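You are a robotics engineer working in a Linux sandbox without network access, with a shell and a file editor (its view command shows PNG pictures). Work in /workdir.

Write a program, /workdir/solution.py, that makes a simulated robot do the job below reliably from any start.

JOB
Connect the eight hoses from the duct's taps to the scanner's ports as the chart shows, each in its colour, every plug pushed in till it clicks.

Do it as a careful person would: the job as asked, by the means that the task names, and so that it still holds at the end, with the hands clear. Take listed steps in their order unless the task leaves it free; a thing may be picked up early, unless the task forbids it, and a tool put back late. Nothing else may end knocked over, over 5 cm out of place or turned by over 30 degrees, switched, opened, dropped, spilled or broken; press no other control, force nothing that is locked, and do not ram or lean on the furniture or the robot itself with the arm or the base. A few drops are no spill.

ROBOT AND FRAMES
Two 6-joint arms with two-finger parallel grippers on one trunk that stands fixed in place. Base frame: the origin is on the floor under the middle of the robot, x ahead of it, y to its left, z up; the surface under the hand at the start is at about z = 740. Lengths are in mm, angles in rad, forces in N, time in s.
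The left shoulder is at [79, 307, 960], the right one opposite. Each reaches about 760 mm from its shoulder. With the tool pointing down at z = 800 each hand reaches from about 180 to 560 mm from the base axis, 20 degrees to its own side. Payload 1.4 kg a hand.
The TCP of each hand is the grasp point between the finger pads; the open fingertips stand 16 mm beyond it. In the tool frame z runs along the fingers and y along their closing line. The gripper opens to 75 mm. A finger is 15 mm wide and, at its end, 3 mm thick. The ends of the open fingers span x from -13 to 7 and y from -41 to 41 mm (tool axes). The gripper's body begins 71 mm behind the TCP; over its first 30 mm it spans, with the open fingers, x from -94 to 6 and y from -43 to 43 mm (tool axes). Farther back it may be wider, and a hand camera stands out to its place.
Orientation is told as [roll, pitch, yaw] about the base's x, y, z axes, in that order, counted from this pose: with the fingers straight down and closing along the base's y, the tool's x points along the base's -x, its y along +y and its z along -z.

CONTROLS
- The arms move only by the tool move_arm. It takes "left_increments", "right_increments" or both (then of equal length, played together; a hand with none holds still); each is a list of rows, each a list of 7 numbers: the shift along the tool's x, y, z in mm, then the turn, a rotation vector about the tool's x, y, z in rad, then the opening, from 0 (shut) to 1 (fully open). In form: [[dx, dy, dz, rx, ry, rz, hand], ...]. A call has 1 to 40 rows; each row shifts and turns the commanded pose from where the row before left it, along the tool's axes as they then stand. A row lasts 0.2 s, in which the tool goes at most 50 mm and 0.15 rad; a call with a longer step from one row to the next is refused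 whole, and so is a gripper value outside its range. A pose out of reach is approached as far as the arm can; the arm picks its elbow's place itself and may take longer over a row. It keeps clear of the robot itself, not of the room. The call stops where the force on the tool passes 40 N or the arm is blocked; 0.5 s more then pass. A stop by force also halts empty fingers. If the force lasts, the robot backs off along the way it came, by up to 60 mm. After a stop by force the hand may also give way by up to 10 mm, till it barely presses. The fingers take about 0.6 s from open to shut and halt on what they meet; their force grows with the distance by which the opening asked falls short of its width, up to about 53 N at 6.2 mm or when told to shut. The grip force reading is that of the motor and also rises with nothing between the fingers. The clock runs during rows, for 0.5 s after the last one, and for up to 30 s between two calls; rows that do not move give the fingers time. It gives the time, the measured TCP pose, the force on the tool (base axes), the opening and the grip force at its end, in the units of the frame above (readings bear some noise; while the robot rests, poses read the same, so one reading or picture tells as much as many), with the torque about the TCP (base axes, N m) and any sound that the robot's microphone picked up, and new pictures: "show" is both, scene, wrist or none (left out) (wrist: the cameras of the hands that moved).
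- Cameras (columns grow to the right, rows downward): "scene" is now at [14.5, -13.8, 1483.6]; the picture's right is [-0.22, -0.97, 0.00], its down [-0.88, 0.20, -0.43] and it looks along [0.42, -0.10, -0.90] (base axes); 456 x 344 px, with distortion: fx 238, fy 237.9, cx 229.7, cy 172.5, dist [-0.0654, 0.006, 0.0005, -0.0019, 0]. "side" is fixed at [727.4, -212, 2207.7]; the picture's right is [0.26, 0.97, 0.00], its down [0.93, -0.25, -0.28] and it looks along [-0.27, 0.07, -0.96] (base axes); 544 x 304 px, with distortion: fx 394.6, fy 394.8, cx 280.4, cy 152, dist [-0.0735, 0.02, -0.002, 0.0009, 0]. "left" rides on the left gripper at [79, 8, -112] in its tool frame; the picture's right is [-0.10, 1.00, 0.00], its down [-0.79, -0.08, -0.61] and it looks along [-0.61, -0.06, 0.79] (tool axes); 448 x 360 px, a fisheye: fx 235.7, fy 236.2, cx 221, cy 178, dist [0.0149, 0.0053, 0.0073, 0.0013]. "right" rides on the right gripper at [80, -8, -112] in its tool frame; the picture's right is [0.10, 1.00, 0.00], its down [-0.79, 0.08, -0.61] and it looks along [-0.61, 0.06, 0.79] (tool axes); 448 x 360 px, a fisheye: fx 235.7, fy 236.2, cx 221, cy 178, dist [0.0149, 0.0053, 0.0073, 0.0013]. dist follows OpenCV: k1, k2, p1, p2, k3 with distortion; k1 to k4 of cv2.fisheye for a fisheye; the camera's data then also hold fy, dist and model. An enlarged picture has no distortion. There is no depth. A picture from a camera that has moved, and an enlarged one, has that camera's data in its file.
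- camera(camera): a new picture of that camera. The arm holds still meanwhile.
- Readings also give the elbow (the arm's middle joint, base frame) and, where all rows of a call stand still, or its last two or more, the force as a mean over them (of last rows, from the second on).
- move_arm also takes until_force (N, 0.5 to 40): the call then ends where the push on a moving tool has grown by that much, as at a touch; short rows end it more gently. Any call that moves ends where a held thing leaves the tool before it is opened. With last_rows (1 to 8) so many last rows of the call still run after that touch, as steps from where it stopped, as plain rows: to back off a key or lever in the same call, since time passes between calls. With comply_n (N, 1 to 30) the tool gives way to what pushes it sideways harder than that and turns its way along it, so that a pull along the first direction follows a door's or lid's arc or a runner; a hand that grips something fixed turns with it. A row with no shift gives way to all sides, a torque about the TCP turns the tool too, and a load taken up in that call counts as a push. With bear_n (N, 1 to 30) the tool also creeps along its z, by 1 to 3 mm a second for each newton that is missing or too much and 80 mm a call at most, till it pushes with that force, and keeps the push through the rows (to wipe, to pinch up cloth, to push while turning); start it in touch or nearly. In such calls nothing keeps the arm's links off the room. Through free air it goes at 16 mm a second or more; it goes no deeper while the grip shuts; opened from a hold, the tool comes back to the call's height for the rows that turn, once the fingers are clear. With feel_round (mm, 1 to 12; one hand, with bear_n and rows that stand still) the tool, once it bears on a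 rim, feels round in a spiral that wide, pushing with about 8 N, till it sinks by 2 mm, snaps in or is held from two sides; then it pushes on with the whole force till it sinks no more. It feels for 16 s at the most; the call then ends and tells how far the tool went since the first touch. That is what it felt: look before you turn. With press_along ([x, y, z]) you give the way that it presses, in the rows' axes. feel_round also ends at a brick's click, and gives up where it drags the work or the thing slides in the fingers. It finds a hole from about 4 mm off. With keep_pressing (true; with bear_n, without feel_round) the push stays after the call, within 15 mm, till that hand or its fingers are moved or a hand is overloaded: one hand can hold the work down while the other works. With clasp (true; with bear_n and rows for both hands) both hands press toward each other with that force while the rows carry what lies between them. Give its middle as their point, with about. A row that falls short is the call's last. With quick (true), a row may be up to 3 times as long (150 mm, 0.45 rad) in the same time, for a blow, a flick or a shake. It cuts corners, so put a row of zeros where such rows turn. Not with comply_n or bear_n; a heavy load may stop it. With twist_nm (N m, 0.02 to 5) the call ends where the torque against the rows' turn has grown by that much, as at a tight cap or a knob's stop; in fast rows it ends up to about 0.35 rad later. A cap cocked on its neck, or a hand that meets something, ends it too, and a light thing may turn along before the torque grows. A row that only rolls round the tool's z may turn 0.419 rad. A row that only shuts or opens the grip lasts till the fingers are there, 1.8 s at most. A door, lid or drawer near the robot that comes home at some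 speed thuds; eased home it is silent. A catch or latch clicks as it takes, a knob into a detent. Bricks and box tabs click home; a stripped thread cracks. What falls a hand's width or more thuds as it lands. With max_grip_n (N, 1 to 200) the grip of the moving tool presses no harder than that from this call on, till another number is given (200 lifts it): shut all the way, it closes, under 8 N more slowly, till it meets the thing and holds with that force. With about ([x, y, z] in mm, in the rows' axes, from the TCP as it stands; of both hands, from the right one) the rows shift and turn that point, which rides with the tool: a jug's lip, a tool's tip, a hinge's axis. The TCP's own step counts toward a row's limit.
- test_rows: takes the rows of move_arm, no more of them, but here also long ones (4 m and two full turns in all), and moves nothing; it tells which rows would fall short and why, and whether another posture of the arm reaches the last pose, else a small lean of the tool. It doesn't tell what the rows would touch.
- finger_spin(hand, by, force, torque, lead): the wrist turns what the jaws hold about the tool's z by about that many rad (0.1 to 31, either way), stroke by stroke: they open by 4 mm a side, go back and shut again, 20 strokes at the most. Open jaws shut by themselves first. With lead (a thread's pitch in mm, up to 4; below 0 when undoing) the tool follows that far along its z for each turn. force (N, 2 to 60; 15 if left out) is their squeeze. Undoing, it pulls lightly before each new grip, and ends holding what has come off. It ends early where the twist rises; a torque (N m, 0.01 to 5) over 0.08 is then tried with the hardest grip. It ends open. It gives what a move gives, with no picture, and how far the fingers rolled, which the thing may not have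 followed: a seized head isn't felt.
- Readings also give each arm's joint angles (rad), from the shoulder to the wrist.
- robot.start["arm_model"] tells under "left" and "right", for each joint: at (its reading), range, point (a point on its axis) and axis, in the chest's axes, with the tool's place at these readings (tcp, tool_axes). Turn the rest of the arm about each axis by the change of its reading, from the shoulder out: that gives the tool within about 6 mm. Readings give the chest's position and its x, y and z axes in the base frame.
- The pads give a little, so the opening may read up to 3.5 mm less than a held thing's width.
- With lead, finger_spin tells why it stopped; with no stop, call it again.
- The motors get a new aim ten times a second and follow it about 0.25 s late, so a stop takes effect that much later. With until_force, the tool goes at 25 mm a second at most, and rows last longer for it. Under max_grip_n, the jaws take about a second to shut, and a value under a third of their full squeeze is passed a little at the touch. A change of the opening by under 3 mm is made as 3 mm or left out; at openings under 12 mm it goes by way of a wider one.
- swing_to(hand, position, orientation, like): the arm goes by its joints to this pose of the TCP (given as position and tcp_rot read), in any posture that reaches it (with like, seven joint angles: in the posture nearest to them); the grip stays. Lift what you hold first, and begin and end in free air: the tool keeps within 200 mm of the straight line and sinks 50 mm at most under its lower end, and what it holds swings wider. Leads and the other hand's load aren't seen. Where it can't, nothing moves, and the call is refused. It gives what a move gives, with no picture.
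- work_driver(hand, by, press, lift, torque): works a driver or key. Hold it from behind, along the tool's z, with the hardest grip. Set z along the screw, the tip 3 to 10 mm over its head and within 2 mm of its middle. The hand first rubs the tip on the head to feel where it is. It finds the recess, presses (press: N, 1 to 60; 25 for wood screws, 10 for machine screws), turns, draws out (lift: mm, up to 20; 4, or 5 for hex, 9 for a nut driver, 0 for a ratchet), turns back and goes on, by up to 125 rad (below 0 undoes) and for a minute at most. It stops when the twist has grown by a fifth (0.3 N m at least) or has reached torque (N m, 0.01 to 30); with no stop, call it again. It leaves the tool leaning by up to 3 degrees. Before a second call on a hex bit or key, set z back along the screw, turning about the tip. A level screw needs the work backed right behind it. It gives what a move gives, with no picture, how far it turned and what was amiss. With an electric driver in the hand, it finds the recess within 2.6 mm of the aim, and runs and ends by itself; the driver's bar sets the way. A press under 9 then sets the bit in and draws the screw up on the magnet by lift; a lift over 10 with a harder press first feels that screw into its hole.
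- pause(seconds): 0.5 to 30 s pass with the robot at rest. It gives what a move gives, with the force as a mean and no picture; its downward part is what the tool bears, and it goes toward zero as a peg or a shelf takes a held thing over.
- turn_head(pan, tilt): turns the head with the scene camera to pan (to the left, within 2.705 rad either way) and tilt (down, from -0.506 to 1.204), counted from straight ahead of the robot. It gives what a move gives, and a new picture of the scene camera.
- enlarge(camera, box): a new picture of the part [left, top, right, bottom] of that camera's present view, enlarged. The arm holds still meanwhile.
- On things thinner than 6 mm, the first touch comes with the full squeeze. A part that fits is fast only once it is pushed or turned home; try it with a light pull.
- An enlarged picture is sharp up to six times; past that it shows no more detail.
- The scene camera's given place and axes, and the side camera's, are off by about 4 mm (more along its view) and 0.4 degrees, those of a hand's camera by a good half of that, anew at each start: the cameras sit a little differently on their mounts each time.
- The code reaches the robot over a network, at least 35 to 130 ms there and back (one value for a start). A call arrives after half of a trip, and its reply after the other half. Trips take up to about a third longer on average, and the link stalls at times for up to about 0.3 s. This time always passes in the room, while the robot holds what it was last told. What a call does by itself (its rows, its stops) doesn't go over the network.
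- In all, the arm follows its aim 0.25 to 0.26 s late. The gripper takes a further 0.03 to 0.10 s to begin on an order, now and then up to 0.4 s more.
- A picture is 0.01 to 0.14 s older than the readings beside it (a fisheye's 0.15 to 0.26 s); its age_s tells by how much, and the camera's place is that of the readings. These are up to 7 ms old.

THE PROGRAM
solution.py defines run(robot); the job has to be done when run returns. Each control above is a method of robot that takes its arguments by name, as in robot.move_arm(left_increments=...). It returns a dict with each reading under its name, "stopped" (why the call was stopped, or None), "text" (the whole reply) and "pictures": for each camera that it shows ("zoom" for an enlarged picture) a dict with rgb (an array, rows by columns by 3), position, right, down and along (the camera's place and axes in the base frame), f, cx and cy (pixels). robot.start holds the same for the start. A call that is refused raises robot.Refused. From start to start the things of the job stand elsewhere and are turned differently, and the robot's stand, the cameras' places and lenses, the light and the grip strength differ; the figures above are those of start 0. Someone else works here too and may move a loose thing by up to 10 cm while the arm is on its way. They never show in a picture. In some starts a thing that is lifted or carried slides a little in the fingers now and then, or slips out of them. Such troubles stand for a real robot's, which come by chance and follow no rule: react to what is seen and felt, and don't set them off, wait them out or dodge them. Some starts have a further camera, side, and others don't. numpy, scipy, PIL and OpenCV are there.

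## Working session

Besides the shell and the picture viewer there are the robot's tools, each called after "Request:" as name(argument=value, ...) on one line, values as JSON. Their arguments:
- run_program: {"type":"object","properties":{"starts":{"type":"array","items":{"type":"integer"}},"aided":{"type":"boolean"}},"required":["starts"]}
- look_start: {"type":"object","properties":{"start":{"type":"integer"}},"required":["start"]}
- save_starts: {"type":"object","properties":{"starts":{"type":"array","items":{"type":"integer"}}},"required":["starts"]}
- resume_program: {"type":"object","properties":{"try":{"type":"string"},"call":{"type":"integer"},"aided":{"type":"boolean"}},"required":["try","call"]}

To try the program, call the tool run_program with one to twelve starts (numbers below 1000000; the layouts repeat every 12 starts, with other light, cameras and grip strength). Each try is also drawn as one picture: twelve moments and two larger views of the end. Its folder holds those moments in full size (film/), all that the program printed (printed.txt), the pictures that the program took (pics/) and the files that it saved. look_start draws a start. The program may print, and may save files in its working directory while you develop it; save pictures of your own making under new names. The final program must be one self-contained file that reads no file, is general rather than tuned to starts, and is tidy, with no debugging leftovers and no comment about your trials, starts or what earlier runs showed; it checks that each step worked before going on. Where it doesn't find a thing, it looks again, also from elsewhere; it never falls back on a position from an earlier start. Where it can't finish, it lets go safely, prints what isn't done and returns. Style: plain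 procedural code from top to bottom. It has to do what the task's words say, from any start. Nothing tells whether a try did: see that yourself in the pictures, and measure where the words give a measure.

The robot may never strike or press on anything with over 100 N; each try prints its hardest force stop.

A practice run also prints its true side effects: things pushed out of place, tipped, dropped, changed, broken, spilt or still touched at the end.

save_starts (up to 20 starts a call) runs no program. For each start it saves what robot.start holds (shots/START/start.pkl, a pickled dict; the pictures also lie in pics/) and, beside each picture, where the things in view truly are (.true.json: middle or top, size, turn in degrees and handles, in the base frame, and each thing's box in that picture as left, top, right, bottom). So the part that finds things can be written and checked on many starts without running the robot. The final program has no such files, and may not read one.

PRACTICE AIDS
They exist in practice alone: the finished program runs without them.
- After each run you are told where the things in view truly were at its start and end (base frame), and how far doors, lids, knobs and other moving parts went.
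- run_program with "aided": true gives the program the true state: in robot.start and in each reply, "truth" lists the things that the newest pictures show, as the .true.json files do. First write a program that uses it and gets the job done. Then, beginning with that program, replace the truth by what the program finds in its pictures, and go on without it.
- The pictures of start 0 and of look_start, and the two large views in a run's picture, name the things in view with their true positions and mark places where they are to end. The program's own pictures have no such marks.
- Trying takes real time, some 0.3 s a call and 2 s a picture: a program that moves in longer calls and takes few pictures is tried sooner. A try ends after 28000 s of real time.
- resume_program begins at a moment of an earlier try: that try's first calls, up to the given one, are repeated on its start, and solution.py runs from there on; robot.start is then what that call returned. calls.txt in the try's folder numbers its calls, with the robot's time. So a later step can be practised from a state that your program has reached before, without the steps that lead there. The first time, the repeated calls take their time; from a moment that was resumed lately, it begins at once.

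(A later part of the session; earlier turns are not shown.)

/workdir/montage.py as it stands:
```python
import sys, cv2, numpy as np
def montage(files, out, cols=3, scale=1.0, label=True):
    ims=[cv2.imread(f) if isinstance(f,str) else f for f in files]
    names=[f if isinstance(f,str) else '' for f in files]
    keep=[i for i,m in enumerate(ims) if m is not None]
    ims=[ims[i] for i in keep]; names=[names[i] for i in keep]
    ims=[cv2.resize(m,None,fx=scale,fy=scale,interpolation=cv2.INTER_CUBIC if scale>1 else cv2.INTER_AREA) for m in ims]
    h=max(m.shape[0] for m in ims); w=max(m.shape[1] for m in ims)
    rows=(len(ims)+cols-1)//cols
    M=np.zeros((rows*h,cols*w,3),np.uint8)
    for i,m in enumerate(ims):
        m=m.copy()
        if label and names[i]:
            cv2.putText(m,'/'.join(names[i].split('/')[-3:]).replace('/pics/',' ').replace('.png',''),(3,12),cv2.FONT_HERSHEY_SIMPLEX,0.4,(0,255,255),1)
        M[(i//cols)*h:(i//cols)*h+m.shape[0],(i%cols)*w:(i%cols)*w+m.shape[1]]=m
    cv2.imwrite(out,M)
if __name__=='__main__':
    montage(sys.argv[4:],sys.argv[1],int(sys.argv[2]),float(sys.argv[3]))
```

```bash
cd /workdir && python3 dev/sum.py runs/045_start6; grep -E "hang|held|TROUBLE|!!|lying|=====" runs/045_start6/out.txt | cut -c1-170 | head -150
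```

```text
## runs/045_start6
504 G8:h Hhhhh Hhhh <poor grip 1.50>h Hhhh <poor grip 1.41>h H-6hhh <poor grip 1.52>h H-6hhh <poor grip 1.62>h H-6hhh <poor grip 2.04>h H-6hhh <poor grip 1.78>h H72hhhhh H24 !616[the hanging plug does not come between the fingers]
619 G8:h Hhhhhh Hhhh <poor grip 1.62>h Hhhh <poor grip 1.46>h H-6hhh <poor grip 1.56>h H-6hhh <poor grip 1.43>h H-6hhh <poor grip 1.92>h H-6hhh <poor grip 1.67>h H72hhhh H24hhhh LOST(736)h H24hhh LOST(748) !750[the hanging plug does not come between the fingers]
753 G8:h Hhhhhh Hhhh <poor grip 1.55>h Hhhh <poor grip 1.58>h H-6hhh <poor grip 1.43>h H-6hhh <poor grip 1.40>h H-6hhh <poor grip 1.68>h H-6hhh <poor grip 2.04>h H72hhhhh H24hhhh LOST(872)h H24hhh LOST(884) !886[the hanging plug does not come between the fingers]
894 G8: Slllh Hhhhh Hhhh <poor grip 1.81>h Hhhhh H-6hhh <poor grip 1.24>h H-6hhh <poor grip 1.42>h H-6hhh <poor grip 1.58>h H-6hhh <poor grip 1.58>h H72hhhh H24 !1023[the hanging plug does not come between the fingers]
1026 G8:h Hhhhh Hhhhhh <poor grip 1.61>h Hhhhh H-6hhh <poor grip 1.41>h H-6h H-6hhh <poor grip 1.50>h H-6hhh <poor grip 1.05>h H72hhhh H24 !1134[the hanging plug does not come between the fingers]
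1137 G8:h Hhh Hhhh <poor grip 1.92>h Hhhh <poor grip 1.67>h H-6hhh <poor grip 2.07>h H-6hhh <poor grip 2.18>h H-6hhh f0.87/0.8 G+ 8+ G@28 8@28
1248 H6: S P(2.1) Slllh Hhhhh f0.49/0.38 H+ 6+ H@28 6@28
 504  758.2 ====== ('G', '8', 'blue')
 507  765.0 hanging l [ 332.   -4. 1013.] pin 20.7 y -13.9 dep 153.6 th 60.5 side -31.5 roll 19 mis 0.05 q 0.00 w 75.0
 507  765.0   hangs at [-13.  -4. -12.] (87, 90, 0, 345)
 509  767.4 hanging l [ 331.  -15. 1014.] pin 8.1 y -0.2 dep 80.1 th 61.4 side -30.9 roll -11 mis 0.06 q 0.87 w 75.0
 511  771.1 hanging l [ 329.  -15. 1014.] pin 8.2 y 0.2 dep 34.8 th 54.2 side 0.0 roll -9 mis 0.06 q 0.88 w 42.0
 514  773.6 hanging l [ 329.  -41. 1013.] pin 6.7 y 1.3 dep 34.1 th 53.6 side -1.3 roll -30 mis 0.05 q 0.00 w 42.0
 519  783.6 hanging l [ 333.    4. 1011.] pin 24.0 y -12.6 dep 143.8 th 65.8 side -31.3 roll 21 mis 0.07 q 0.00 w 75.0
 519  783.6   hangs at [-12.   4. -14.] (87, 90, 7, 345)
 521  785.9 hanging l [ 331.  -15. 1012.] pin 12.8 y -2.4 dep 89.5 th 68.4 side -30.9 roll -12 mis 0.07 q 0.92 w 75.0
 523  789.8 hanging l [ 330.  -15. 1011.] pin 9.2 y 0.9 dep 34.9 th 60.8 side -0.8 roll -6 mis 0.11 q 0.88 w 75.0
 525  792.5 hanging l [ 331.  -15. 1012.] pin 7.3 y -0.7 dep 9.9 th 61.8 side 0.1 roll -6 mis 0.11 q 0.89 w 75.0
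 527  794.7 held l [ 330.  -12. 1009.] pin 11.3 y -0.2 dep 4.7 th 68.0 side -0.6 roll 29 mis 0.09 q 0.86 w 13.0
 532  805.9 hanging l [ 332.   -2. 1010.] pin 29.7 y -13.1 dep 150.6 th 59.3 side -31.6 roll 21 mis 0.05 q 0.00 w 75.0
 532  805.9   hangs at [-13.  -2. -15.] (87, 90, 7, 345)
 534  808.3 hanging l [ 332.  -15. 1011.] pin 10.8 y -0.3 dep 84.1 th 67.8 side -30.5 roll -12 mis 0.07 q 0.91 w 75.0
 536  812.1 hanging l [ 330.  -15. 1010.] pin 8.6 y -0.4 dep 34.3 th 61.5 side -0.9 roll -7 mis 0.10 q 0.87 w 75.0
 538  814.8 hanging l [ 330.  -16. 1011.] pin 6.9 y 0.1 dep 9.5 th 60.8 side 0.6 roll -8 mis 0.12 q 0.88 w 75.0
 540  817.2 held l [ 329.  -12. 1006.] pin 13.2 y -0.3 dep 4.2 th 66.7 side 0.4 roll 29 mis 0.09 q 0.85 w 12.6
 545  830.2 hanging l [ 417.   16. 1010.] pin 32.7 y 9.2 dep 126.8 th 57.2 side 29.9 roll 29 mis 0.05 q 0.00 w 75.0
 545  830.2   hangs at [-13.  16. -15.] (-6, 34, 4, 430)
 547  834.8 hanging l [ 415.   19. 1009.] pin 9.8 y 1.9 dep 64.1 th 72.2 side 29.3 roll 27 mis 0.03 q 0.90 w 75.0
 549  838.8 hanging l [ 413.   18. 1009.] pin 8.1 y -1.5 dep 35.4 th 58.6 side 0.3 roll 19 mis 0.03 q 0.92 w 75.0
 551  841.4 hanging l [ 415.   19. 1009.] pin 8.3 y 0.7 dep 11.4 th 58.4 side -0.6 roll 19 mis 0.05 q 0.85 w 75.0
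 553  843.6 held l [ 411.   23. 1007.] pin 12.1 y 0.8 dep 5.0 th 68.2 side 1.4 roll -28 mis 0.07 q 0.84 w 13.2
 558  854.7 hanging l [ 416.   17. 1009.] pin 27.1 y 4.5 dep 128.4 th 65.8 side 28.5 roll -27 mis 0.04 q 0.00 w 75.0
 558  854.7   hangs at [-14.  17. -16.] (-6, 34, 4, 430)
 560  859.4 hanging l [ 414.   17. 1008.] pin 8.7 y -1.2 dep 67.2 th 72.5 side 28.9 roll 28 mis 0.03 q 0.89 w 75.0
 562  863.4 hanging l [ 412.   16. 1008.] pin 4.8 y -0.4 dep 34.6 th 58.3 side 0.1 roll 22 mis 0.03 q 0.93 w 75.0
 564  866.0 hanging l [ 414.   18. 1009.] pin 8.3 y 1.1 dep 11.2 th 57.7 side -0.7 roll -23 mis 0.04 q 0.76 w 75.0
 566  868.3 held l [ 410.   20. 1008.] pin 11.5 y 0.3 dep 6.2 th 69.2 side -0.9 roll 29 mis 0.07 q 0.81 w 13.0
 571  879.3 hanging l [ 417.   12. 1012.] pin 24.7 y 1.0 dep 132.2 th 63.7 side 28.4 roll -29 mis 0.04 q 0.00 w 75.0
 571  879.3   hangs at [-13.  12. -13.] (-6, 34, 7, 430)
 573  884.0 hanging l [ 414.   14. 1011.] pin 7.9 y -0.0 dep 66.9 th 75.0 side 28.6 roll 27 mis 0.03 q 0.89 w 75.0
 575  888.0 hanging l [ 412.   13. 1012.] pin 3.9 y 0.4 dep 34.9 th 61.0 side 0.4 roll 21 mis 0.04 q 0.91 w 75.0
 577  890.7 hanging l [ 414.   15. 1012.] pin 7.6 y 2.2 dep 11.1 th 61.3 side -0.8 roll 22 mis 0.04 q 0.88 w 75.0
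 579  892.9 held l [ 409.   18. 1011.] pin 11.0 y 0.6 dep 3.2 th 73.4 side 0.2 roll 30 mis 0.05 q 0.84 w 12.6
 584  904.0 hanging l [ 418.   13. 1010.] pin 27.3 y 2.4 dep 131.6 th 64.8 side 28.1 roll -29 mis 0.04 q 0.00 w 74.5
 584  904.0   hangs at [-12.  13. -15.] (-6, 34, 7, 430)
 586  908.7 hanging l [ 414.   16. 1009.] pin 6.4 y 0.3 dep 67.0 th 74.5 side 28.8 roll 28 mis 0.04 q 0.86 w 74.5
 588  912.6 hanging l [ 413.   15. 1010.] pin 4.8 y -0.6 dep 33.7 th 61.8 side 0.4 roll 21 mis 0.03 q 0.90 w 74.5
 590  915.3 hanging l [ 414.   16. 1009.] pin 7.5 y 0.5 dep 11.3 th 61.1 side -0.3 roll 22 mis 0.04 q 0.90 w 74.5
 592  917.5 held l [ 411.   20. 1008.] pin 11.1 y 0.4 dep 6.2 th 70.8 side -0.3 roll 30 mis 0.05 q 0.84 w 12.8
 597  930.1 hanging l [ 390.  -14. 1003.] pin 30.7 y -19.1 dep 159.2 th 74.7 side -19.7 roll 10 mis 0.05 q 0.00 w 74.8
 597  930.1   hangs at [-10. -14. -22.] (72, 62, 7, 400)
 599  933.2 hanging l [ 388.  -12. 1005.] pin 9.7 y -1.1 dep 67.3 th 87.3 side -18.8 roll 4 mis 0.03 q 0.85 w 74.8
 601  937.2 hanging l [ 386.  -11. 1004.] pin 8.3 y -3.1 dep 30.9 th 62.4 side -0.8 roll 14 mis 0.07 q 0.90 w 74.8
 603  939.7 hanging l [ 392.  -19. 1005.] pin 2.4 y 2.1 dep 17.4 th 54.4 side -6.7 roll -24 mis 0.09 q 0.60 w 74.8
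 606  943.9 hanging l [ 401.  -34. 1003.] pin 2.6 y 2.5 dep 26.8 th 61.2 side 0.5 roll 12 mis 0.06 q 0.88 w 74.8
 611  954.8 hanging l [ 508.   72. 1056.] pin -16.0 y 123.0 dep 155.5 th -31.9 side -48.9 roll -4 mis 0.10 q 0.00 w 74.8
 611  954.8   hangs at [98. 72. 31.] (24, 50, 7, 410)
 616  961.7 TROUBLE the hanging plug does not come between the fingers
 619  970.4 ====== ('G', '8', 'blue')
 622  980.8 hanging l [ 332.   -2. 1005.] pin 27.7 y -13.1 dep 152.9 th 59.5 side -29.6 roll -28 mis 0.05 q 0.00 w 74.8
 622  980.8   hangs at [-13.  -2. -20.] (87, 90, 0, 345)
 624  983.1 hanging l [ 333.  -14. 1005.] pin 8.4 y 1.6 dep 81.1 th 61.5 side -29.9 roll -11 mis 0.06 q 0.88 w 74.8
 626  987.0 hanging l [ 331.  -14. 1005.] pin 8.9 y -0.3 dep 35.4 th 54.0 side -0.2 roll -8 mis 0.05 q 0.87 w 41.8
 628  989.5 hanging l [ 331.  -38. 1005.] pin 6.5 y 1.2 dep 32.9 th 54.7 side 0.6 roll -11 mis 0.06 q 0.87 w 41.8
 631  993.9 hanging l [ 337.  -61. 1007.] pin 3.7 y 2.7 dep 32.7 th 55.2 side 1.5 roll -12 mis 0.10 q 0.85 w 41.8
 636 1004.2 hanging l [ 332.    1. 1007.] pin 29.1 y -13.3 dep 147.5 th 59.9 side -28.5 roll 21 mis 0.06 q 0.00 w 74.8
 636 1004.2   hangs at [-13.   1. -18.] (87, 90, 7, 345)
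 638 1006.6 hanging l [ 333.  -15. 1007.] pin 10.7 y 3.0 dep 85.3 th 67.9 side -29.7 roll -11 mis 0.07 q 0.91 w 74.8
 640 1010.5 hanging l [ 331.  -15. 1007.] pin 7.1 y -0.3 dep 36.0 th 60.6 side -0.5 roll -6 mis 0.10 q 0.86 w 74.8
 642 1013.4 hanging l [ 332.  -15. 1007.] pin 10.0 y -0.3 dep 8.6 th 61.5 side -0.2 roll -7 mis 0.10 q 0.89 w 74.8
 644 1015.6 held l [ 331.  -12. 1005.] pin 13.3 y -0.1 dep 4.2 th 69.2 side 1.0 roll -29 mis 0.09 q 0.83 w 12.6
 649 1026.7 hanging l [ 334.   -3. 1006.] pin 31.5 y -10.8 dep 151.0 th 60.1 side -30.5 roll 20 mis 0.06 q 0.00 w 75.0
 649 1026.7   hangs at [-11.  -3. -19.] (87, 90, 7, 345)
 651 1029.1 hanging l [ 332.  -14. 1006.] pin 11.4 y -2.3 dep 80.7 th 68.6 side -29.5 roll -13 mis 0.07 q 0.90 w 75.0
 654 1033.1 hanging l [ 332.  -15. 1006.] pin 5.7 y 0.4 dep 37.1 th 62.4 side 0.1 roll 20 mis 0.11 q 0.00 w 75.0
 656 1035.3 hanging l [ 332.  -14. 1007.] pin 8.6 y 0.8 dep 7.7 th 59.4 side -0.2 roll -7 mis 0.10 q 0.91 w 75.0
 658 1037.5 held l [ 330.  -10. 1005.] pin 11.4 y -0.2 dep 4.0 th 67.6 side -1.2 roll -30 mis 0.10 q 0.84 w 13.0
 663 1050.6 hanging l [ 414.   15. 1009.] pin 36.3 y 6.5 dep 125.6 th 67.9 side 28.9 roll -28 mis 0.04 q 0.00 w 75.0
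 663 1050.6   hangs at [-16.  15. -16.] (-6, 34, 4, 430)
 665 1054.3 hanging l [ 411.   18. 1009.] pin 8.9 y 1.5 dep 65.5 th 73.0 side 28.3 roll 30 mis 0.03 q 0.90 w 75.0
 667 1058.3 hanging l [ 409.   17. 1010.] pin 9.0 y 0.3 dep 33.9 th 59.2 side 0.2 roll 22 mis 0.03 q 0.90 w 75.0
 669 1061.0 hanging l [ 411.   19. 1009.] pin 9.3 y 1.0 dep 11.3 th 58.0 side -0.8 roll 22 mis 0.03 q 0.84 w 75.0
 671 1063.2 held l [ 408.   21. 1009.] pin 11.2 y 0.2 dep 6.5 th 68.6 side 0.6 roll 30 mis 0.06 q 0.84 w 13.0
 676 1074.0 hanging l [ 414.   14. 1011.] pin 25.9 y 0.5 dep 129.0 th 60.0 side 27.5 roll 24 mis 0.06 q 0.00 w 74.5
 676 1074.0   hangs at [-16.  14. -14.] (-6, 34, 4, 430)
 678 1078.5 hanging l [ 413.   16. 1011.] pin 7.7 y -0.0 dep 69.4 th 72.4 side 28.5 roll 28 mis 0.03 q 0.88 w 74.5
 680 1082.3 hanging l [ 411.   15. 1011.] pin 5.6 y -0.0 dep 33.7 th 58.5 side 0.3 roll 22 mis 0.03 q 0.92 w 74.5
 682 1084.6 hanging l [ 412.   17. 1011.] pin 8.2 y 1.3 dep 9.9 th 58.4 side -0.4 roll 22 mis 0.04 q 0.86 w 74.5
 684 1086.7 held l [ 409.   19. 1009.] pin 11.1 y 0.5 dep 5.7 th 67.3 side -0.3 roll 29 mis 0.06 q 0.83 w 13.0
 689 1097.4 hanging l [ 415.   15. 1012.] pin 25.0 y 2.9 dep 128.4 th 63.7 side 28.2 roll -30 mis 0.05 q 0.00 w 75.0
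 689 1097.4   hangs at [-15.  15. -13.] (-6, 34, 7, 430)
 691 1101.7 hanging l [ 413.   16. 1012.] pin 8.2 y 0.1 dep 68.8 th 75.1 side 28.2 roll 29 mis 0.03 q 0.88 w 75.0
 693 1105.5 hanging l [ 411.   15. 1012.] pin 5.3 y 1.0 dep 34.4 th 61.6 side 0.6 roll 22 mis 0.03 q 0.93 w 75.0
 695 1108.1 hanging l [ 412.   17. 1012.] pin 8.1 y 1.1 dep 11.0 th 60.9 side -0.4 roll 23 mis 0.04 q 0.88 w 75.0
 697 1110.1 held l [ 409.   19. 1011.] pin 9.4 y 0.3 dep 6.4 th 72.2 side -1.0 roll -29 mis 0.05 q 0.87 w 13.0
 702 1121.4 hanging l [ 418.   16. 1008.] pin 29.3 y 7.7 dep 131.2 th 62.2 side 28.4 roll -29 mis 0.05 q 0.00 w 75.0
 702 1121.4   hangs at [-12.  16. -17.] (-6, 34, 7, 430)
 704 1125.8 hanging l [ 415.   16. 1007.] pin 8.8 y -1.9 dep 68.0 th 75.2 side 28.4 roll 29 mis 0.03 q 0.89 w 75.0
 706 1129.8 hanging l [ 412.   15. 1007.] pin 4.8 y -0.4 dep 33.1 th 61.8 side 0.2 roll 21 mis 0.03 q 0.92 w 75.0
 708 1132.2 hanging l [ 415.   18. 1007.] pin 8.1 y 1.4 dep 11.0 th 60.7 side -0.2 roll 22 mis 0.04 q 0.88 w 75.0
 710 1134.5 held l [ 412.   20. 1005.] pin 11.2 y 0.4 dep 7.2 th 69.7 side -0.4 roll -28 mis 0.05 q 0.83 w 13.0
 715 1147.1 hanging l [ 391.  -14. 1002.] pin 28.3 y -15.7 dep 159.9 th 74.4 side -18.5 roll 11 mis 0.05 q 0.00 w 75.0
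 715 1147.1   hangs at [ -9. -14. -23.] (72, 62, 7, 400)
 717 1150.3 hanging l [ 389.  -12. 1004.] pin 8.7 y 0.6 dep 67.6 th 87.0 side -18.5 roll 4 mis 0.03 q 0.86 w 75.0
 719 1154.4 hanging l [ 388.  -10. 1002.] pin 10.3 y -1.2 dep 31.8 th 62.5 side -0.4 roll 14 mis 0.06 q 0.88 w 75.0
 721 1156.8 hanging l [ 394.  -24. 1003.] pin 2.6 y -3.4 dep 23.5 th 51.1 side -3.9 roll 18 mis 0.08 q 0.71 w 75.0
 726 1167.6 hanging l [ 384.   14. 1009.] pin 27.9 y -10.1 dep 123.7 th 62.1 side 10.6 roll 2 mis 0.11 q 0.00 w 75.0
 726 1167.6   hangs at [-26.  14. -16.] (24, 50, 7, 410)
 728 1170.9 hanging l [ 390.    5. 1007.] pin 11.0 y -0.1 dep 81.7 th 84.5 side 11.6 roll 12 mis 0.05 q 0.83 w 75.0
 730 1174.4 hanging l [ 390.    6. 1007.] pin 5.7 y 0.6 dep 33.7 th 68.4 side 0.8 roll 6 mis 0.07 q 0.83 w 75.0
 732 1177.2 hanging l [ 394.    1. 1006.] pin 5.0 y 0.3 dep 17.5 th 59.4 side 0.0 roll 5 mis 0.08 q 0.86 w 75.0
 735 1181.5 hanging l [ 396.   -3. 1006.] pin 5.9 y -0.2 dep 13.7 th 61.2 side -0.5 roll 7 mis 0.08 q 0.87 w 75.0
 741 1193.4 hanging l [ 368.   39. 1015.] pin 22.6 y -7.0 dep 93.7 th 19.8 side 5.3 roll 21 mis 0.17 q 0.00 w 74.5
 741 1193.4   hangs at [-42.  39. -10.] (24, 50, 7, 410)
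 743 1196.3 hanging l [ 391.    5. 1006.] pin 21.2 y -5.5 dep 110.5 th 83.8 side 11.5 roll 11 mis 0.05 q 0.80 w 74.5
 745 1199.9 hanging l [ 392.    4. 1006.] pin 4.0 y 1.8 dep 34.3 th 67.8 side 1.0 roll 7 mis 0.07 q 0.84 w 74.5
 747 1202.8 hanging l [ 392.    4. 1006.] pin 7.0 y 0.9 dep 10.6 th 61.9 side 0.4 roll 6 mis 0.09 q 0.87 w 74.5
 750 1207.5 TROUBLE the hanging plug does not come between the fingers
 753 1216.0 ====== ('G', '8', 'blue')
 756 1226.4 hanging l [ 335.   -2. 1004.] pin 28.1 y -7.6 dep 152.2 th 58.2 side -29.1 roll -23 mis 0.05 q 0.00 w 75.0
 756 1226.4   hangs at [-10.  -2. -21.] (87, 90, 0, 345)
 758 1228.8 hanging l [ 335.  -14. 1004.] pin 7.2 y -3.0 dep 80.8 th 61.3 side -29.6 roll -11 mis 0.06 q 0.88 w 75.0
 760 1232.8 hanging l [ 333.  -14. 1004.] pin 9.6 y 1.6 dep 35.5 th 54.0 side -0.5 roll -7 mis 0.04 q 0.88 w 42.0
 762 1235.5 hanging l [ 338.  -39. 1004.] pin 4.4 y 3.7 dep 33.6 th 52.9 side 1.1 roll -10 mis 0.06 q 0.86 w 42.0
 765 1239.9 hanging l [ 345.  -63. 1006.] pin 2.0 y 5.1 dep 32.9 th 53.7 side 1.4 roll -9 mis 0.09 q 0.89 w 42.0
 770 1250.4 hanging l [ 335.    7. 1006.] pin 30.9 y -12.3 dep 140.4 th 60.4 side -29.8 roll 24 mis 0.06 q 0.00 w 75.0
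 770 1250.4   hangs at [-10.   7. -19.] (87, 90, 7, 345)
 772 1252.5 hanging l [ 334.  -14. 1006.] pin 12.4 y -2.6 dep 90.2 th 67.1 side -29.7 roll -10 mis 0.07 q 0.93 w 75.0
 774 1256.5 hanging l [ 333.  -15. 1005.] pin 7.7 y 2.1 dep 35.9 th 61.1 side -0.6 roll -5 mis 0.10 q 0.89 w 75.0
 776 1259.1 hanging l [ 333.  -15. 1005.] pin 9.0 y -1.0 dep 10.2 th 60.9 side -0.4 roll -6 mis 0.10 q 0.90 w 75.0
 778 1261.3 held l [ 333.  -11. 1002.] pin 12.8 y -0.3 dep 4.2 th 68.5 side 1.2 roll -30 mis 0.08 q 0.81 w 12.6
 783 1272.2 hanging l [ 334.   -2. 1005.] pin 33.7 y -11.9 dep 152.2 th 61.7 side -30.6 roll 19 mis 0.05 q 0.00 w 75.0
 783 1272.2   hangs at [-11.  -2. -20.] (87, 90, 7, 345)
 785 1274.6 hanging l [ 333.  -14. 1006.] pin 10.4 y -0.5 dep 81.5 th 67.6 side -29.6 roll -11 mis 0.07 q 0.93 w 75.0
 787 1278.6 hanging l [ 332.  -14. 1005.] pin 7.3 y 0.5 dep 36.7 th 60.5 side -0.9 roll -6 mis 0.10 q 0.88 w 75.0
 789 1281.4 hanging l [ 332.  -14. 1006.] pin 8.9 y 0.0 dep 10.3 th 61.1 side -0.5 roll -5 mis 0.11 q 0.87 w 75.0
 791 1283.6 held l [ 331.  -11. 1001.] pin 14.1 y 0.0 dep 5.7 th 68.8 side 1.3 roll 30 mis 0.09 q 0.83 w 12.6
 796 1296.6 hanging l [ 416.   13. 1010.] pin 29.0 y 4.8 dep 130.6 th 65.7 side 29.0 roll -28 mis 0.04 q 0.00 w 74.5
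 796 1296.6   hangs at [-14.  13. -15.] (-6, 34, 4, 430)
 798 1300.3 hanging l [ 413.   17. 1010.] pin 5.0 y 2.1 dep 66.7 th 72.3 side 28.4 roll 29 mis 0.03 q 0.87 w 74.5
 800 1304.2 hanging l [ 412.   16. 1010.] pin 8.5 y -0.1 dep 34.4 th 58.6 side -0.3 roll 22 mis 0.03 q 0.90 w 74.5
 802 1306.8 hanging l [ 413.   18. 1010.] pin 9.5 y 0.6 dep 10.4 th 58.4 side -0.3 roll 22 mis 0.03 q 0.87 w 74.5
 804 1308.9 held l [ 411.   21. 1007.] pin 13.2 y 0.5 dep 6.9 th 67.3 side 1.4 roll -29 mis 0.06 q 0.80 w 13.0
 809 1319.9 hanging l [ 416.   16. 1011.] pin 24.9 y 5.3 dep 130.1 th 63.9 side 27.9 roll -29 mis 0.05 q 0.00 w 74.8
 809 1319.9   hangs at [-14.  16. -14.] (-6, 34, 4, 430)
 811 1324.9 hanging l [ 414.   16. 1010.] pin 6.6 y -2.4 dep 69.6 th 72.3 side 28.5 roll 29 mis 0.04 q 0.87 w 74.8
 813 1328.9 hanging l [ 413.   15. 1010.] pin 5.5 y 0.2 dep 34.5 th 58.4 side 0.2 roll 23 mis 0.03 q 0.92 w 74.8
 815 1331.5 hanging l [ 415.   17. 1010.] pin 8.4 y 0.5 dep 10.9 th 58.0 side -0.7 roll 23 mis 0.04 q 0.82 w 74.8
 817 1333.9 held l [ 410.   21. 1008.] pin 12.9 y 0.6 dep 4.8 th 67.0 side -0.4 roll -28 mis 0.07 q 0.85 w 12.8
 822 1344.9 hanging l [ 418.   12. 1010.] pin 28.2 y 2.1 dep 134.0 th 61.1 side 27.3 roll 24 mis 0.06 q 0.00 w 75.0
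 822 1344.9   hangs at [-12.  12. -15.] (-6, 34, 7, 430)
 824 1349.0 hanging l [ 413.   15. 1009.] pin 7.7 y -0.3 dep 65.3 th 76.1 side 28.1 roll 30 mis 0.03 q 0.87 w 75.0
 826 1353.0 hanging l [ 411.   14. 1010.] pin 4.4 y 0.0 dep 33.2 th 61.2 side 0.6 roll 22 mis 0.03 q 0.93 w 75.0
 828 1355.5 hanging l [ 413.   16. 1009.] pin 8.4 y 3.1 dep 11.2 th 61.7 side -0.6 roll 24 mis 0.04 q 0.86 w 75.0
 830 1357.7 held l [ 412.   15. 1007.] pin 10.6 y 0.4 dep 9.2 th 69.8 side -0.2 roll -30 mis 0.05 q 0.84 w 13.0
 835 1368.6 hanging l [ 415.   14. 1010.] pin 27.6 y 2.0 dep 129.7 th 62.8 side 27.7 roll -29 mis 0.05 q 0.00 w 75.0
 835 1368.6   hangs at [-15.  14. -15.] (-6, 34, 7, 430)
```

```bash
cd /workdir; echo 042; awk '$1>=464 && $1<=512' runs/042_start6/out.txt | grep -E "hang|held|TROUBLE|lying|=====" | cut -c1-150 | tail -14; echo 045; awk '$1>=1175 && $1<=1215' runs/045_start6/out.txt | grep -E "hang|held|TROUBLE|lying|=====" | cut -c1-150 | head -22;  echo 043; grep -E "hang|held|TROUBLE|=====" runs/043_start6/out.txt | grep -v -E "watch|find" | cut -c1-150 | head -40
```

```text
042
 484  718.7 lying r [ 481. -176.  747.] pin 4.7 y -2.7 dep 15.2 th 58.0 side 0.4 roll -1 mis 0.00 q 0.86 w 26.0
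 487  721.7 lying r [ 480. -173.  747.] pin 8.5 y -1.4 dep 14.4 th 61.1 side 0.0 roll -1 mis 0.00 q 0.86 w 26.0
 490  725.4 held r [ 481. -175.  857.] pin 8.5 y 1.7 dep 14.3 th 61.1 side 0.9 roll -1 mis 0.04 q 0.88 w 14.7
 495  746.0 hanging l [ 327.   -6. 1011.] pin 19.9 y -16.2 dep 156.6 th 60.6 side -31.2 roll 18 mis 0.05 q 0.00 w 75.0
 495  746.0   hangs at [-18.  -6. -14.] -15 90
 497  748.4 hanging l [ 328.  -16. 1012.] pin 9.9 y -0.5 dep 78.0 th 63.2 side -31.5 roll -13 mis 0.05 q 0.86 w 75.0
 499  752.6 hanging l [ 326.  -15. 1012.] pin 9.0 y -1.4 dep 35.5 th 53.8 side -0.3 roll -9 mis 0.05 q 0.88 w 42.0
 502  755.1 hanging l [ 326.  -41. 1013.] pin 5.4 y -1.0 dep 35.2 th 51.5 side -0.8 roll -29 mis 0.05 q 0.00 w 42.0
 503  757.1 TROUBLE a place is out of reach
 504  758.2 ====== ('G', '8', 'blue')
 507  765.0 hanging l [ 329.   -6. 1015.] pin 18.5 y -18.0 dep 155.4 th 61.0 side -31.0 roll 17 mis 0.05 q 0.00 w 75.0
 507  765.0   hangs at [-16.  -6. -10.] -15 90
 509  767.4 hanging l [ 328.  -17. 1016.] pin 7.3 y -0.6 dep 79.9 th 62.0 side -30.8 roll -12 mis 0.06 q 0.86 w 75.0
 511  771.3 hanging l [ 326.  -17. 1016.] pin 8.6 y 1.2 dep 35.4 th 53.7 side -0.5 roll -8 mis 0.05 q 0.87 w 42.0
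045
1175 1999.8 hanging l [ 404.  -24. 1015.] pin 7.5 y -1.2 dep 71.2 th 64.9 side 29.2 roll 15 mis 0.03 q 0.88 w 74.8
1177 2003.7 hanging l [ 405.  -22. 1016.] pin 6.8 y 3.8 dep 35.3 th 59.1 side 1.7 roll 15 mis 0.05 q 0.75 w 74.8
1179 2006.4 hanging l [ 404.  -18. 1016.] pin 10.0 y 0.1 dep 6.5 th 57.9 side -0.7 roll 15 mis 0.04 q 0.81 w 74.8
1181 2008.9 held l [ 403.  -11. 1013.] pin 15.6 y 0.9 dep 0.8 th 67.5 side 3.9 roll 29 mis 0.07 q 0.88 w 12.6
1186 2020.3 hanging l [ 400.  -16. 1012.] pin 27.8 y -32.3 dep 133.6 th 54.7 side 30.6 roll 17 mis 0.06 q 0.00 w 75.0
1186 2020.3   hangs at [-30. -16. -13.] (-6, 34, 4, 430)
1188 2024.3 hanging l [ 401.  -22. 1011.] pin 6.6 y -4.4 dep 75.9 th 65.4 side 28.7 roll 15 mis 0.04 q 0.87 w 75.0
1190 2028.4 hanging l [ 407.  -20. 1013.] pin 8.0 y 7.3 dep 38.7 th 58.1 side 2.0 roll 25 mis 0.07 q 0.71 w 75.0
1192 2031.0 hanging l [ 406.  -18. 1012.] pin 10.1 y -0.5 dep 7.2 th 58.4 side -1.6 roll 13 mis 0.04 q 0.86 w 75.0
1194 2033.3 held l [ 405.  -13. 1012.] pin 15.6 y 1.5 dep 0.1 th 69.3 side 6.5 roll 26 mis 0.09 q 0.62 w 13.2
1199 2044.5 hanging l [ 405.  -19. 1009.] pin 28.0 y -31.5 dep 140.3 th 60.5 side 28.1 roll 24 mis 0.04 q 0.00 w 75.0
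1199 2044.5   hangs at [-25. -19. -16.] (-6, 34, 7, 430)
1201 2049.6 hanging l [ 406.  -20. 1010.] pin 8.6 y -0.5 dep 72.6 th 68.1 side 29.4 roll 16 mis 0.05 q 0.85 w 75.0
1203 2053.6 hanging l [ 405.  -19. 1010.] pin 4.2 y 3.0 dep 33.6 th 61.1 side 0.0 roll 11 mis 0.04 q 0.87 w 75.0
1205 2056.2 hanging l [ 407.  -17. 1010.] pin 7.7 y 2.4 dep 10.7 th 61.2 side -0.8 roll 13 mis 0.04 q 0.90 w 75.0
1207 2058.7 held l [ 409.  -21. 1011.] pin 5.7 y 0.7 dep 13.4 th 61.7 side -0.0 roll 16 mis 0.10 q 0.89 w 14.3
1209 2064.4 held l [ 369.   95. 1048.] pin 5.8 y 0.3 dep 13.2 th 61.7 side -0.2 roll 16 mis 0.07 q 0.91 w 14.3
1210 2064.4 held r [ 433.  -96. 1048.] pin 9.3 y 0.5 dep 15.0 th 59.2 side -0.4 roll -28 mis 0.12 q 0.90 w 12.8
1213 2072.3 held r [558. -83. 929.] pin 9.1 y 0.6 dep 15.4 th 59.2 side -0.7 roll -29 mis 0.06 q 0.90 w 12.8
043
 504  758.2 ====== ('G', '8', 'blue')
 507  765.0 hanging l [ 331.   -5. 1013.] pin 21.0 y -14.9 dep 155.2 th 61.1 side -31.5 roll 17 mis 0.05 q 0.00 w 75.0
 507  765.0   hangs at [-14.  -5. -12.] (87, 90, 90, 345)
 509  767.5 hanging l [ 330.  -15. 1014.] pin 8.4 y -1.0 dep 78.6 th 62.1 side -30.7 roll -12 mis 0.06 q 0.86 w 75.0
 511  771.4 hanging l [ 328.  -15. 1014.] pin 8.4 y 0.5 dep 34.7 th 54.2 side -0.3 roll -9 mis 0.06 q 0.89 w 42.0
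 513  774.0 hanging l [ 331.  -39. 1011.] pin 6.7 y 5.4 dep 32.6 th 54.2 side 2.4 roll -12 mis 0.07 q 0.80 w 42.0
 516  778.5 hanging l [ 337.  -63. 1014.] pin -1.8 y 0.6 dep 33.5 th 53.7 side 0.6 roll -11 mis 0.09 q 0.82 w 42.0
 524  802.2 hanging l [ 435.    0. 1075.] pin -38.8 y 6.5 dep 150.5 th 53.0 side -28.5 roll -25 mis 0.06 q 0.00 w 75.0
 524  802.2   hangs at [ 5.  0. 50.] (87, -90, 62, 430)
 526  805.0 hanging l [ 432.    3. 1074.] pin 8.6 y -0.8 dep 67.4 th 66.9 side -28.2 roll -23 mis 0.04 q 0.88 w 75.0
 528  808.9 hanging l [ 432.    2. 1073.] pin 9.8 y -0.1 dep 34.9 th 56.1 side -3.8 roll -24 mis 0.08 q 0.75 w 42.0
 533  819.4 hanging l [ 399.    1. 1071.] pin -34.3 y -1.0 dep 148.2 th 60.4 side -28.0 roll -29 mis 0.06 q 0.00 w 75.0
 533  819.4   hangs at [-1.  1. 46.] (60, -90, 80, 400)
 535  821.9 hanging l [ 398.    3. 1071.] pin 7.7 y 1.7 dep 67.1 th 71.6 side -25.4 roll 28 mis 0.04 q 0.93 w 75.0
 543  843.9 hanging l [ 437.   27. 1020.] pin 19.6 y 28.5 dep 139.2 th 65.4 side 32.4 roll -20 mis 0.06 q 0.00 w 75.0
 543  843.9   hangs at [ 7. 27. -5.] (-6, 90, 34, 430)
 545  848.8 hanging l [ 436.   13. 1014.] pin 11.0 y -12.9 dep 79.0 th 62.1 side 31.9 roll 16 mis 0.03 q 0.89 w 75.0
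 547  852.9 hanging l [ 434.   11. 1014.] pin 6.0 y -0.8 dep 33.0 th 54.5 side 0.2 roll 12 mis 0.04 q 0.88 w 42.0
 549  855.5 hanging l [ 446.    7. 1014.] pin 7.9 y 2.2 dep 20.7 th 56.6 side -1.1 roll 14 mis 0.05 q 0.91 w 42.0
 552  859.7 hanging l [ 459.    3. 1017.] pin 8.3 y 4.3 dep 23.0 th 56.4 side -0.4 roll 17 mis 0.06 q 0.87 w 42.0
 555  864.0 hanging l [ 476.   -0. 1016.] pin 9.6 y 7.9 dep 25.0 th 54.9 side 5.3 roll 21 mis 0.09 q 0.78 w 42.0
 560  875.7 hanging l [ 391.   23. 1015.] pin 17.2 y 1.6 dep 127.5 th 35.4 side -14.2 roll -25 mis 0.15 q 0.00 w 75.0
 560  875.7   hangs at [ -9.  23. -10.] (72, 90, 62, 400)
 562  878.4 hanging l [ 395.    8. 1012.] pin 11.7 y -3.2 dep 86.6 th 84.8 side -13.3 roll -6 mis 0.04 q 0.92 w 75.0
 564  882.5 hanging l [ 397.    4. 1009.] pin 7.8 y 1.8 dep 38.8 th 53.8 side 0.1 roll 1 mis 0.05 q 0.86 w 42.0
 567  885.2 hanging l [ 421.  -36. 1001.] pin -7.6 y 3.9 dep 53.9 th 48.7 side 7.5 roll 22 mis 0.07 q 0.00 w 42.0
 572  897.0 hanging l [ 395.   28. 1015.] pin 20.3 y 9.8 dep 119.1 th 41.1 side 16.5 roll 14 mis 0.15 q 0.00 w 75.0
 572  897.0   hangs at [-15.  28. -10.] (24, 90, 50, 410)
 574  900.0 hanging l [ 410.   13. 1012.] pin 9.4 y 3.9 dep 92.7 th 71.2 side 18.9 roll -14 mis 0.10 q 0.73 w 75.0
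 576  903.6 hanging l [ 410.   13. 1012.] pin 7.0 y 0.4 dep 34.2 th 66.0 side 0.8 roll -5 mis 0.04 q 0.84 w 42.0
 578  906.8 hanging l [ 418.    4. 1009.] pin 4.2 y -1.6 dep 23.0 th 54.2 side 0.0 roll -3 mis 0.14 q 0.84 w 42.0
 581  911.2 hanging l [ 423.   -8. 1007.] pin 4.3 y -4.9 dep 21.3 th 57.0 side -2.0 roll -3 mis 0.10 q 0.86 w 42.0
 584  915.7 hanging l [ 431.  -21. 1004.] pin 3.9 y -3.2 dep 22.9 th 56.7 side -1.7 roll 0 mis 0.11 q 0.84 w 42.0
 586  919.5 TROUBLE the hanging plug does not come between the fingers
 589  928.2 ====== ('G', '8', 'blue')
 592  938.6 hanging l [ 335.   14. 1010.] pin 23.2 y -10.7 dep 136.5 th 61.2 side -29.7 roll 30 mis 0.05 q 0.00 w 75.0
 592  938.6   hangs at [-10.  14. -15.] (87, 90, 90, 345)
 594  940.8 hanging l [ 336.    8. 1011.] pin 10.6 y 0.4 dep 74.1 th 68.5 side -28.7 roll -23 mis 0.05 q 0.89 w 75.0
 602  964.6 hanging l [ 429.    4. 1067.] pin -31.8 y 1.3 dep 143.9 th 55.8 side -29.2 roll 16 mis 0.05 q 0.00 w 75.0
 602  964.6   hangs at [-1.  4. 42.] (87, -90, 62, 430)
```

```bash
cd /workdir && cat dev/off.py; cat src/p1_geom.py | sed -n 1,75p
```

```text
import sys, json, glob, pickle, os
sys.path.insert(0,'/workdir')
import numpy as np, cv2
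from montage import montage
np.set_printoptions(precision=2, suppress=True, linewidth=170)
def use(*parts, ns):
    for p in parts: exec(compile(open('/workdir/src/'+p).read(),p,'exec'),ns)
def loadpic(f):
    f=f.replace('.png','').replace('.json','')
    p=json.load(open(f+'.json')); p['rgb']=cv2.imread(f+'.png')[:,:,::-1].copy()
    for k in ('position','right','down','along'): p[k]=np.array(p[k],float)
    return p
def bgr(a): 
    a=np.clip(a,0,255).astype(np.uint8)
    return np.ascontiguousarray(a[:,:,::-1]) if a.ndim==3 else cv2.cvtColor(a,cv2.COLOR_GRAY2BGR)
def useall(ns):
    for p in sorted(glob.glob('/workdir/src/p[0-9]_*.py')): exec(compile(open(p).read(),p,'exec'),ns)
    ns['log']=lambda *a: print('   ',*[round(float(x),3) if isinstance(x,(float,np.floating)) else x for x in a]) if ns.get('SAY',True) else None
    for n in ('dev_call','dev_move','dev_keep','dev_image','dev_checkpoint','dev_plug','dev_choices'): ns[n]=lambda *a: None
def fake_close_up(ns, files):
    pics=[loadpic(f) for f in files]
    def close_up(camera, points, least=76):
        def q(p):
            u=ns['project'](p,np.reshape(points,(-1,3))); h,w=p['rgb'].shape[:2]
            return ((u[:,0]>0)&(u[:,0]<w)&(u[:,1]>0)&(u[:,1]<h)).mean()+p['f']*1e-5
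        return max(pics,key=q)
    ns['close_up']=close_up
    return pics
def devtools(ns):
    s=open('/workdir/src/dev.py').read(); exec(s[s.index('def overlay'):],ns)
"""Connects the eight test hoses from the duct's taps to the scanner's ports.

The head camera finds the rig and reads the chart. One hand picks a hose up by a plug, the other
takes the plug that hangs down, and each hand aims its plug by its own camera and pushes it home.
Lengths are in mm, angles in rad unless a name or comment says degrees.
"""
import itertools

import cv2
import numpy as np
from scipy.optimize import linear_sum_assignment
from scipy.spatial.transform import Rotation

SIDE = {"left": 1, "right": -1}
OTHER = {"left": "right", "right": "left"}
UP = np.array([0.0, 0.0, 1.0])
TABLE = 740.0

# The rig, in its own frame: origin on the table under the middle of the port row, x toward the duct.
PORTS = {str(i + 1): np.array([0.0, 147.0 - 42 * i, 40.0]) for i in range(8)}
TAPS = {name: np.array([168.0, y, 108.0])
        for name, y in zip("ABCDEFGH", (175, 135, 95, 55, -55, -95, -135, -175))}
HOLES = {**PORTS, **TAPS}
# The flat tops that hold the holes: the holes' names and the bounds in x and y.
PLATES = {"scanner": ("12345678", (-42, 16, -171, 171)),
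          "red": ("ABCD", (138.5, 178, 39, 191)),
          "blue": ("EFGH", (138.5, 178, -191, -39))}


# ---------------------------------------------------------------- geometry

def unit(v):
    v = np.asarray(v, float)
    return v / np.linalg.norm(v)


def turn(vector):
    """Rotation matrix of a rotation vector."""
    return cv2.Rodrigues(np.asarray(vector, float))[0]


def turn_vector(matrix):
    return Rotation.from_matrix(matrix).as_rotvec()


def turn_onto(a, b):
    """The smallest rotation that takes direction a to direction b."""
    axis = np.cross(a, b)
    return turn(axis / max(np.linalg.norm(axis), 1e-9) * np.arctan2(np.linalg.norm(axis), np.dot(a, b)))


def angle_between(a, b):
    """In degrees."""
    return np.degrees(np.arctan2(np.linalg.norm(np.cross(a, b)), np.dot(a, b)))


def level(degrees):
    """The horizontal direction with this bearing."""
    return np.array([np.cos(np.radians(degrees)), np.sin(np.radians(degrees)), 0.0])


def tool_axes(heading, tilt):
    """Tool axes with the fingers leaning by tilt toward heading (degrees); the camera is on the other side."""
    return turn(UP * np.radians(heading)) @ turn([0, -np.radians(tilt), 0]) @ np.diag([-1.0, 1.0, -1.0])


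def camera_axes(pic):
    return np.array([pic["right"], pic["down"], pic["along"]], float).T


def project(pic, points):
    """Pixels at which a picture shows these points."""
    c = (np.asarray(points, float) - np.asarray(pic["position"], float)) @ camera_axes(pic)
    k = pic.get("dist")
    if pic.get("model") == "fisheye":
```

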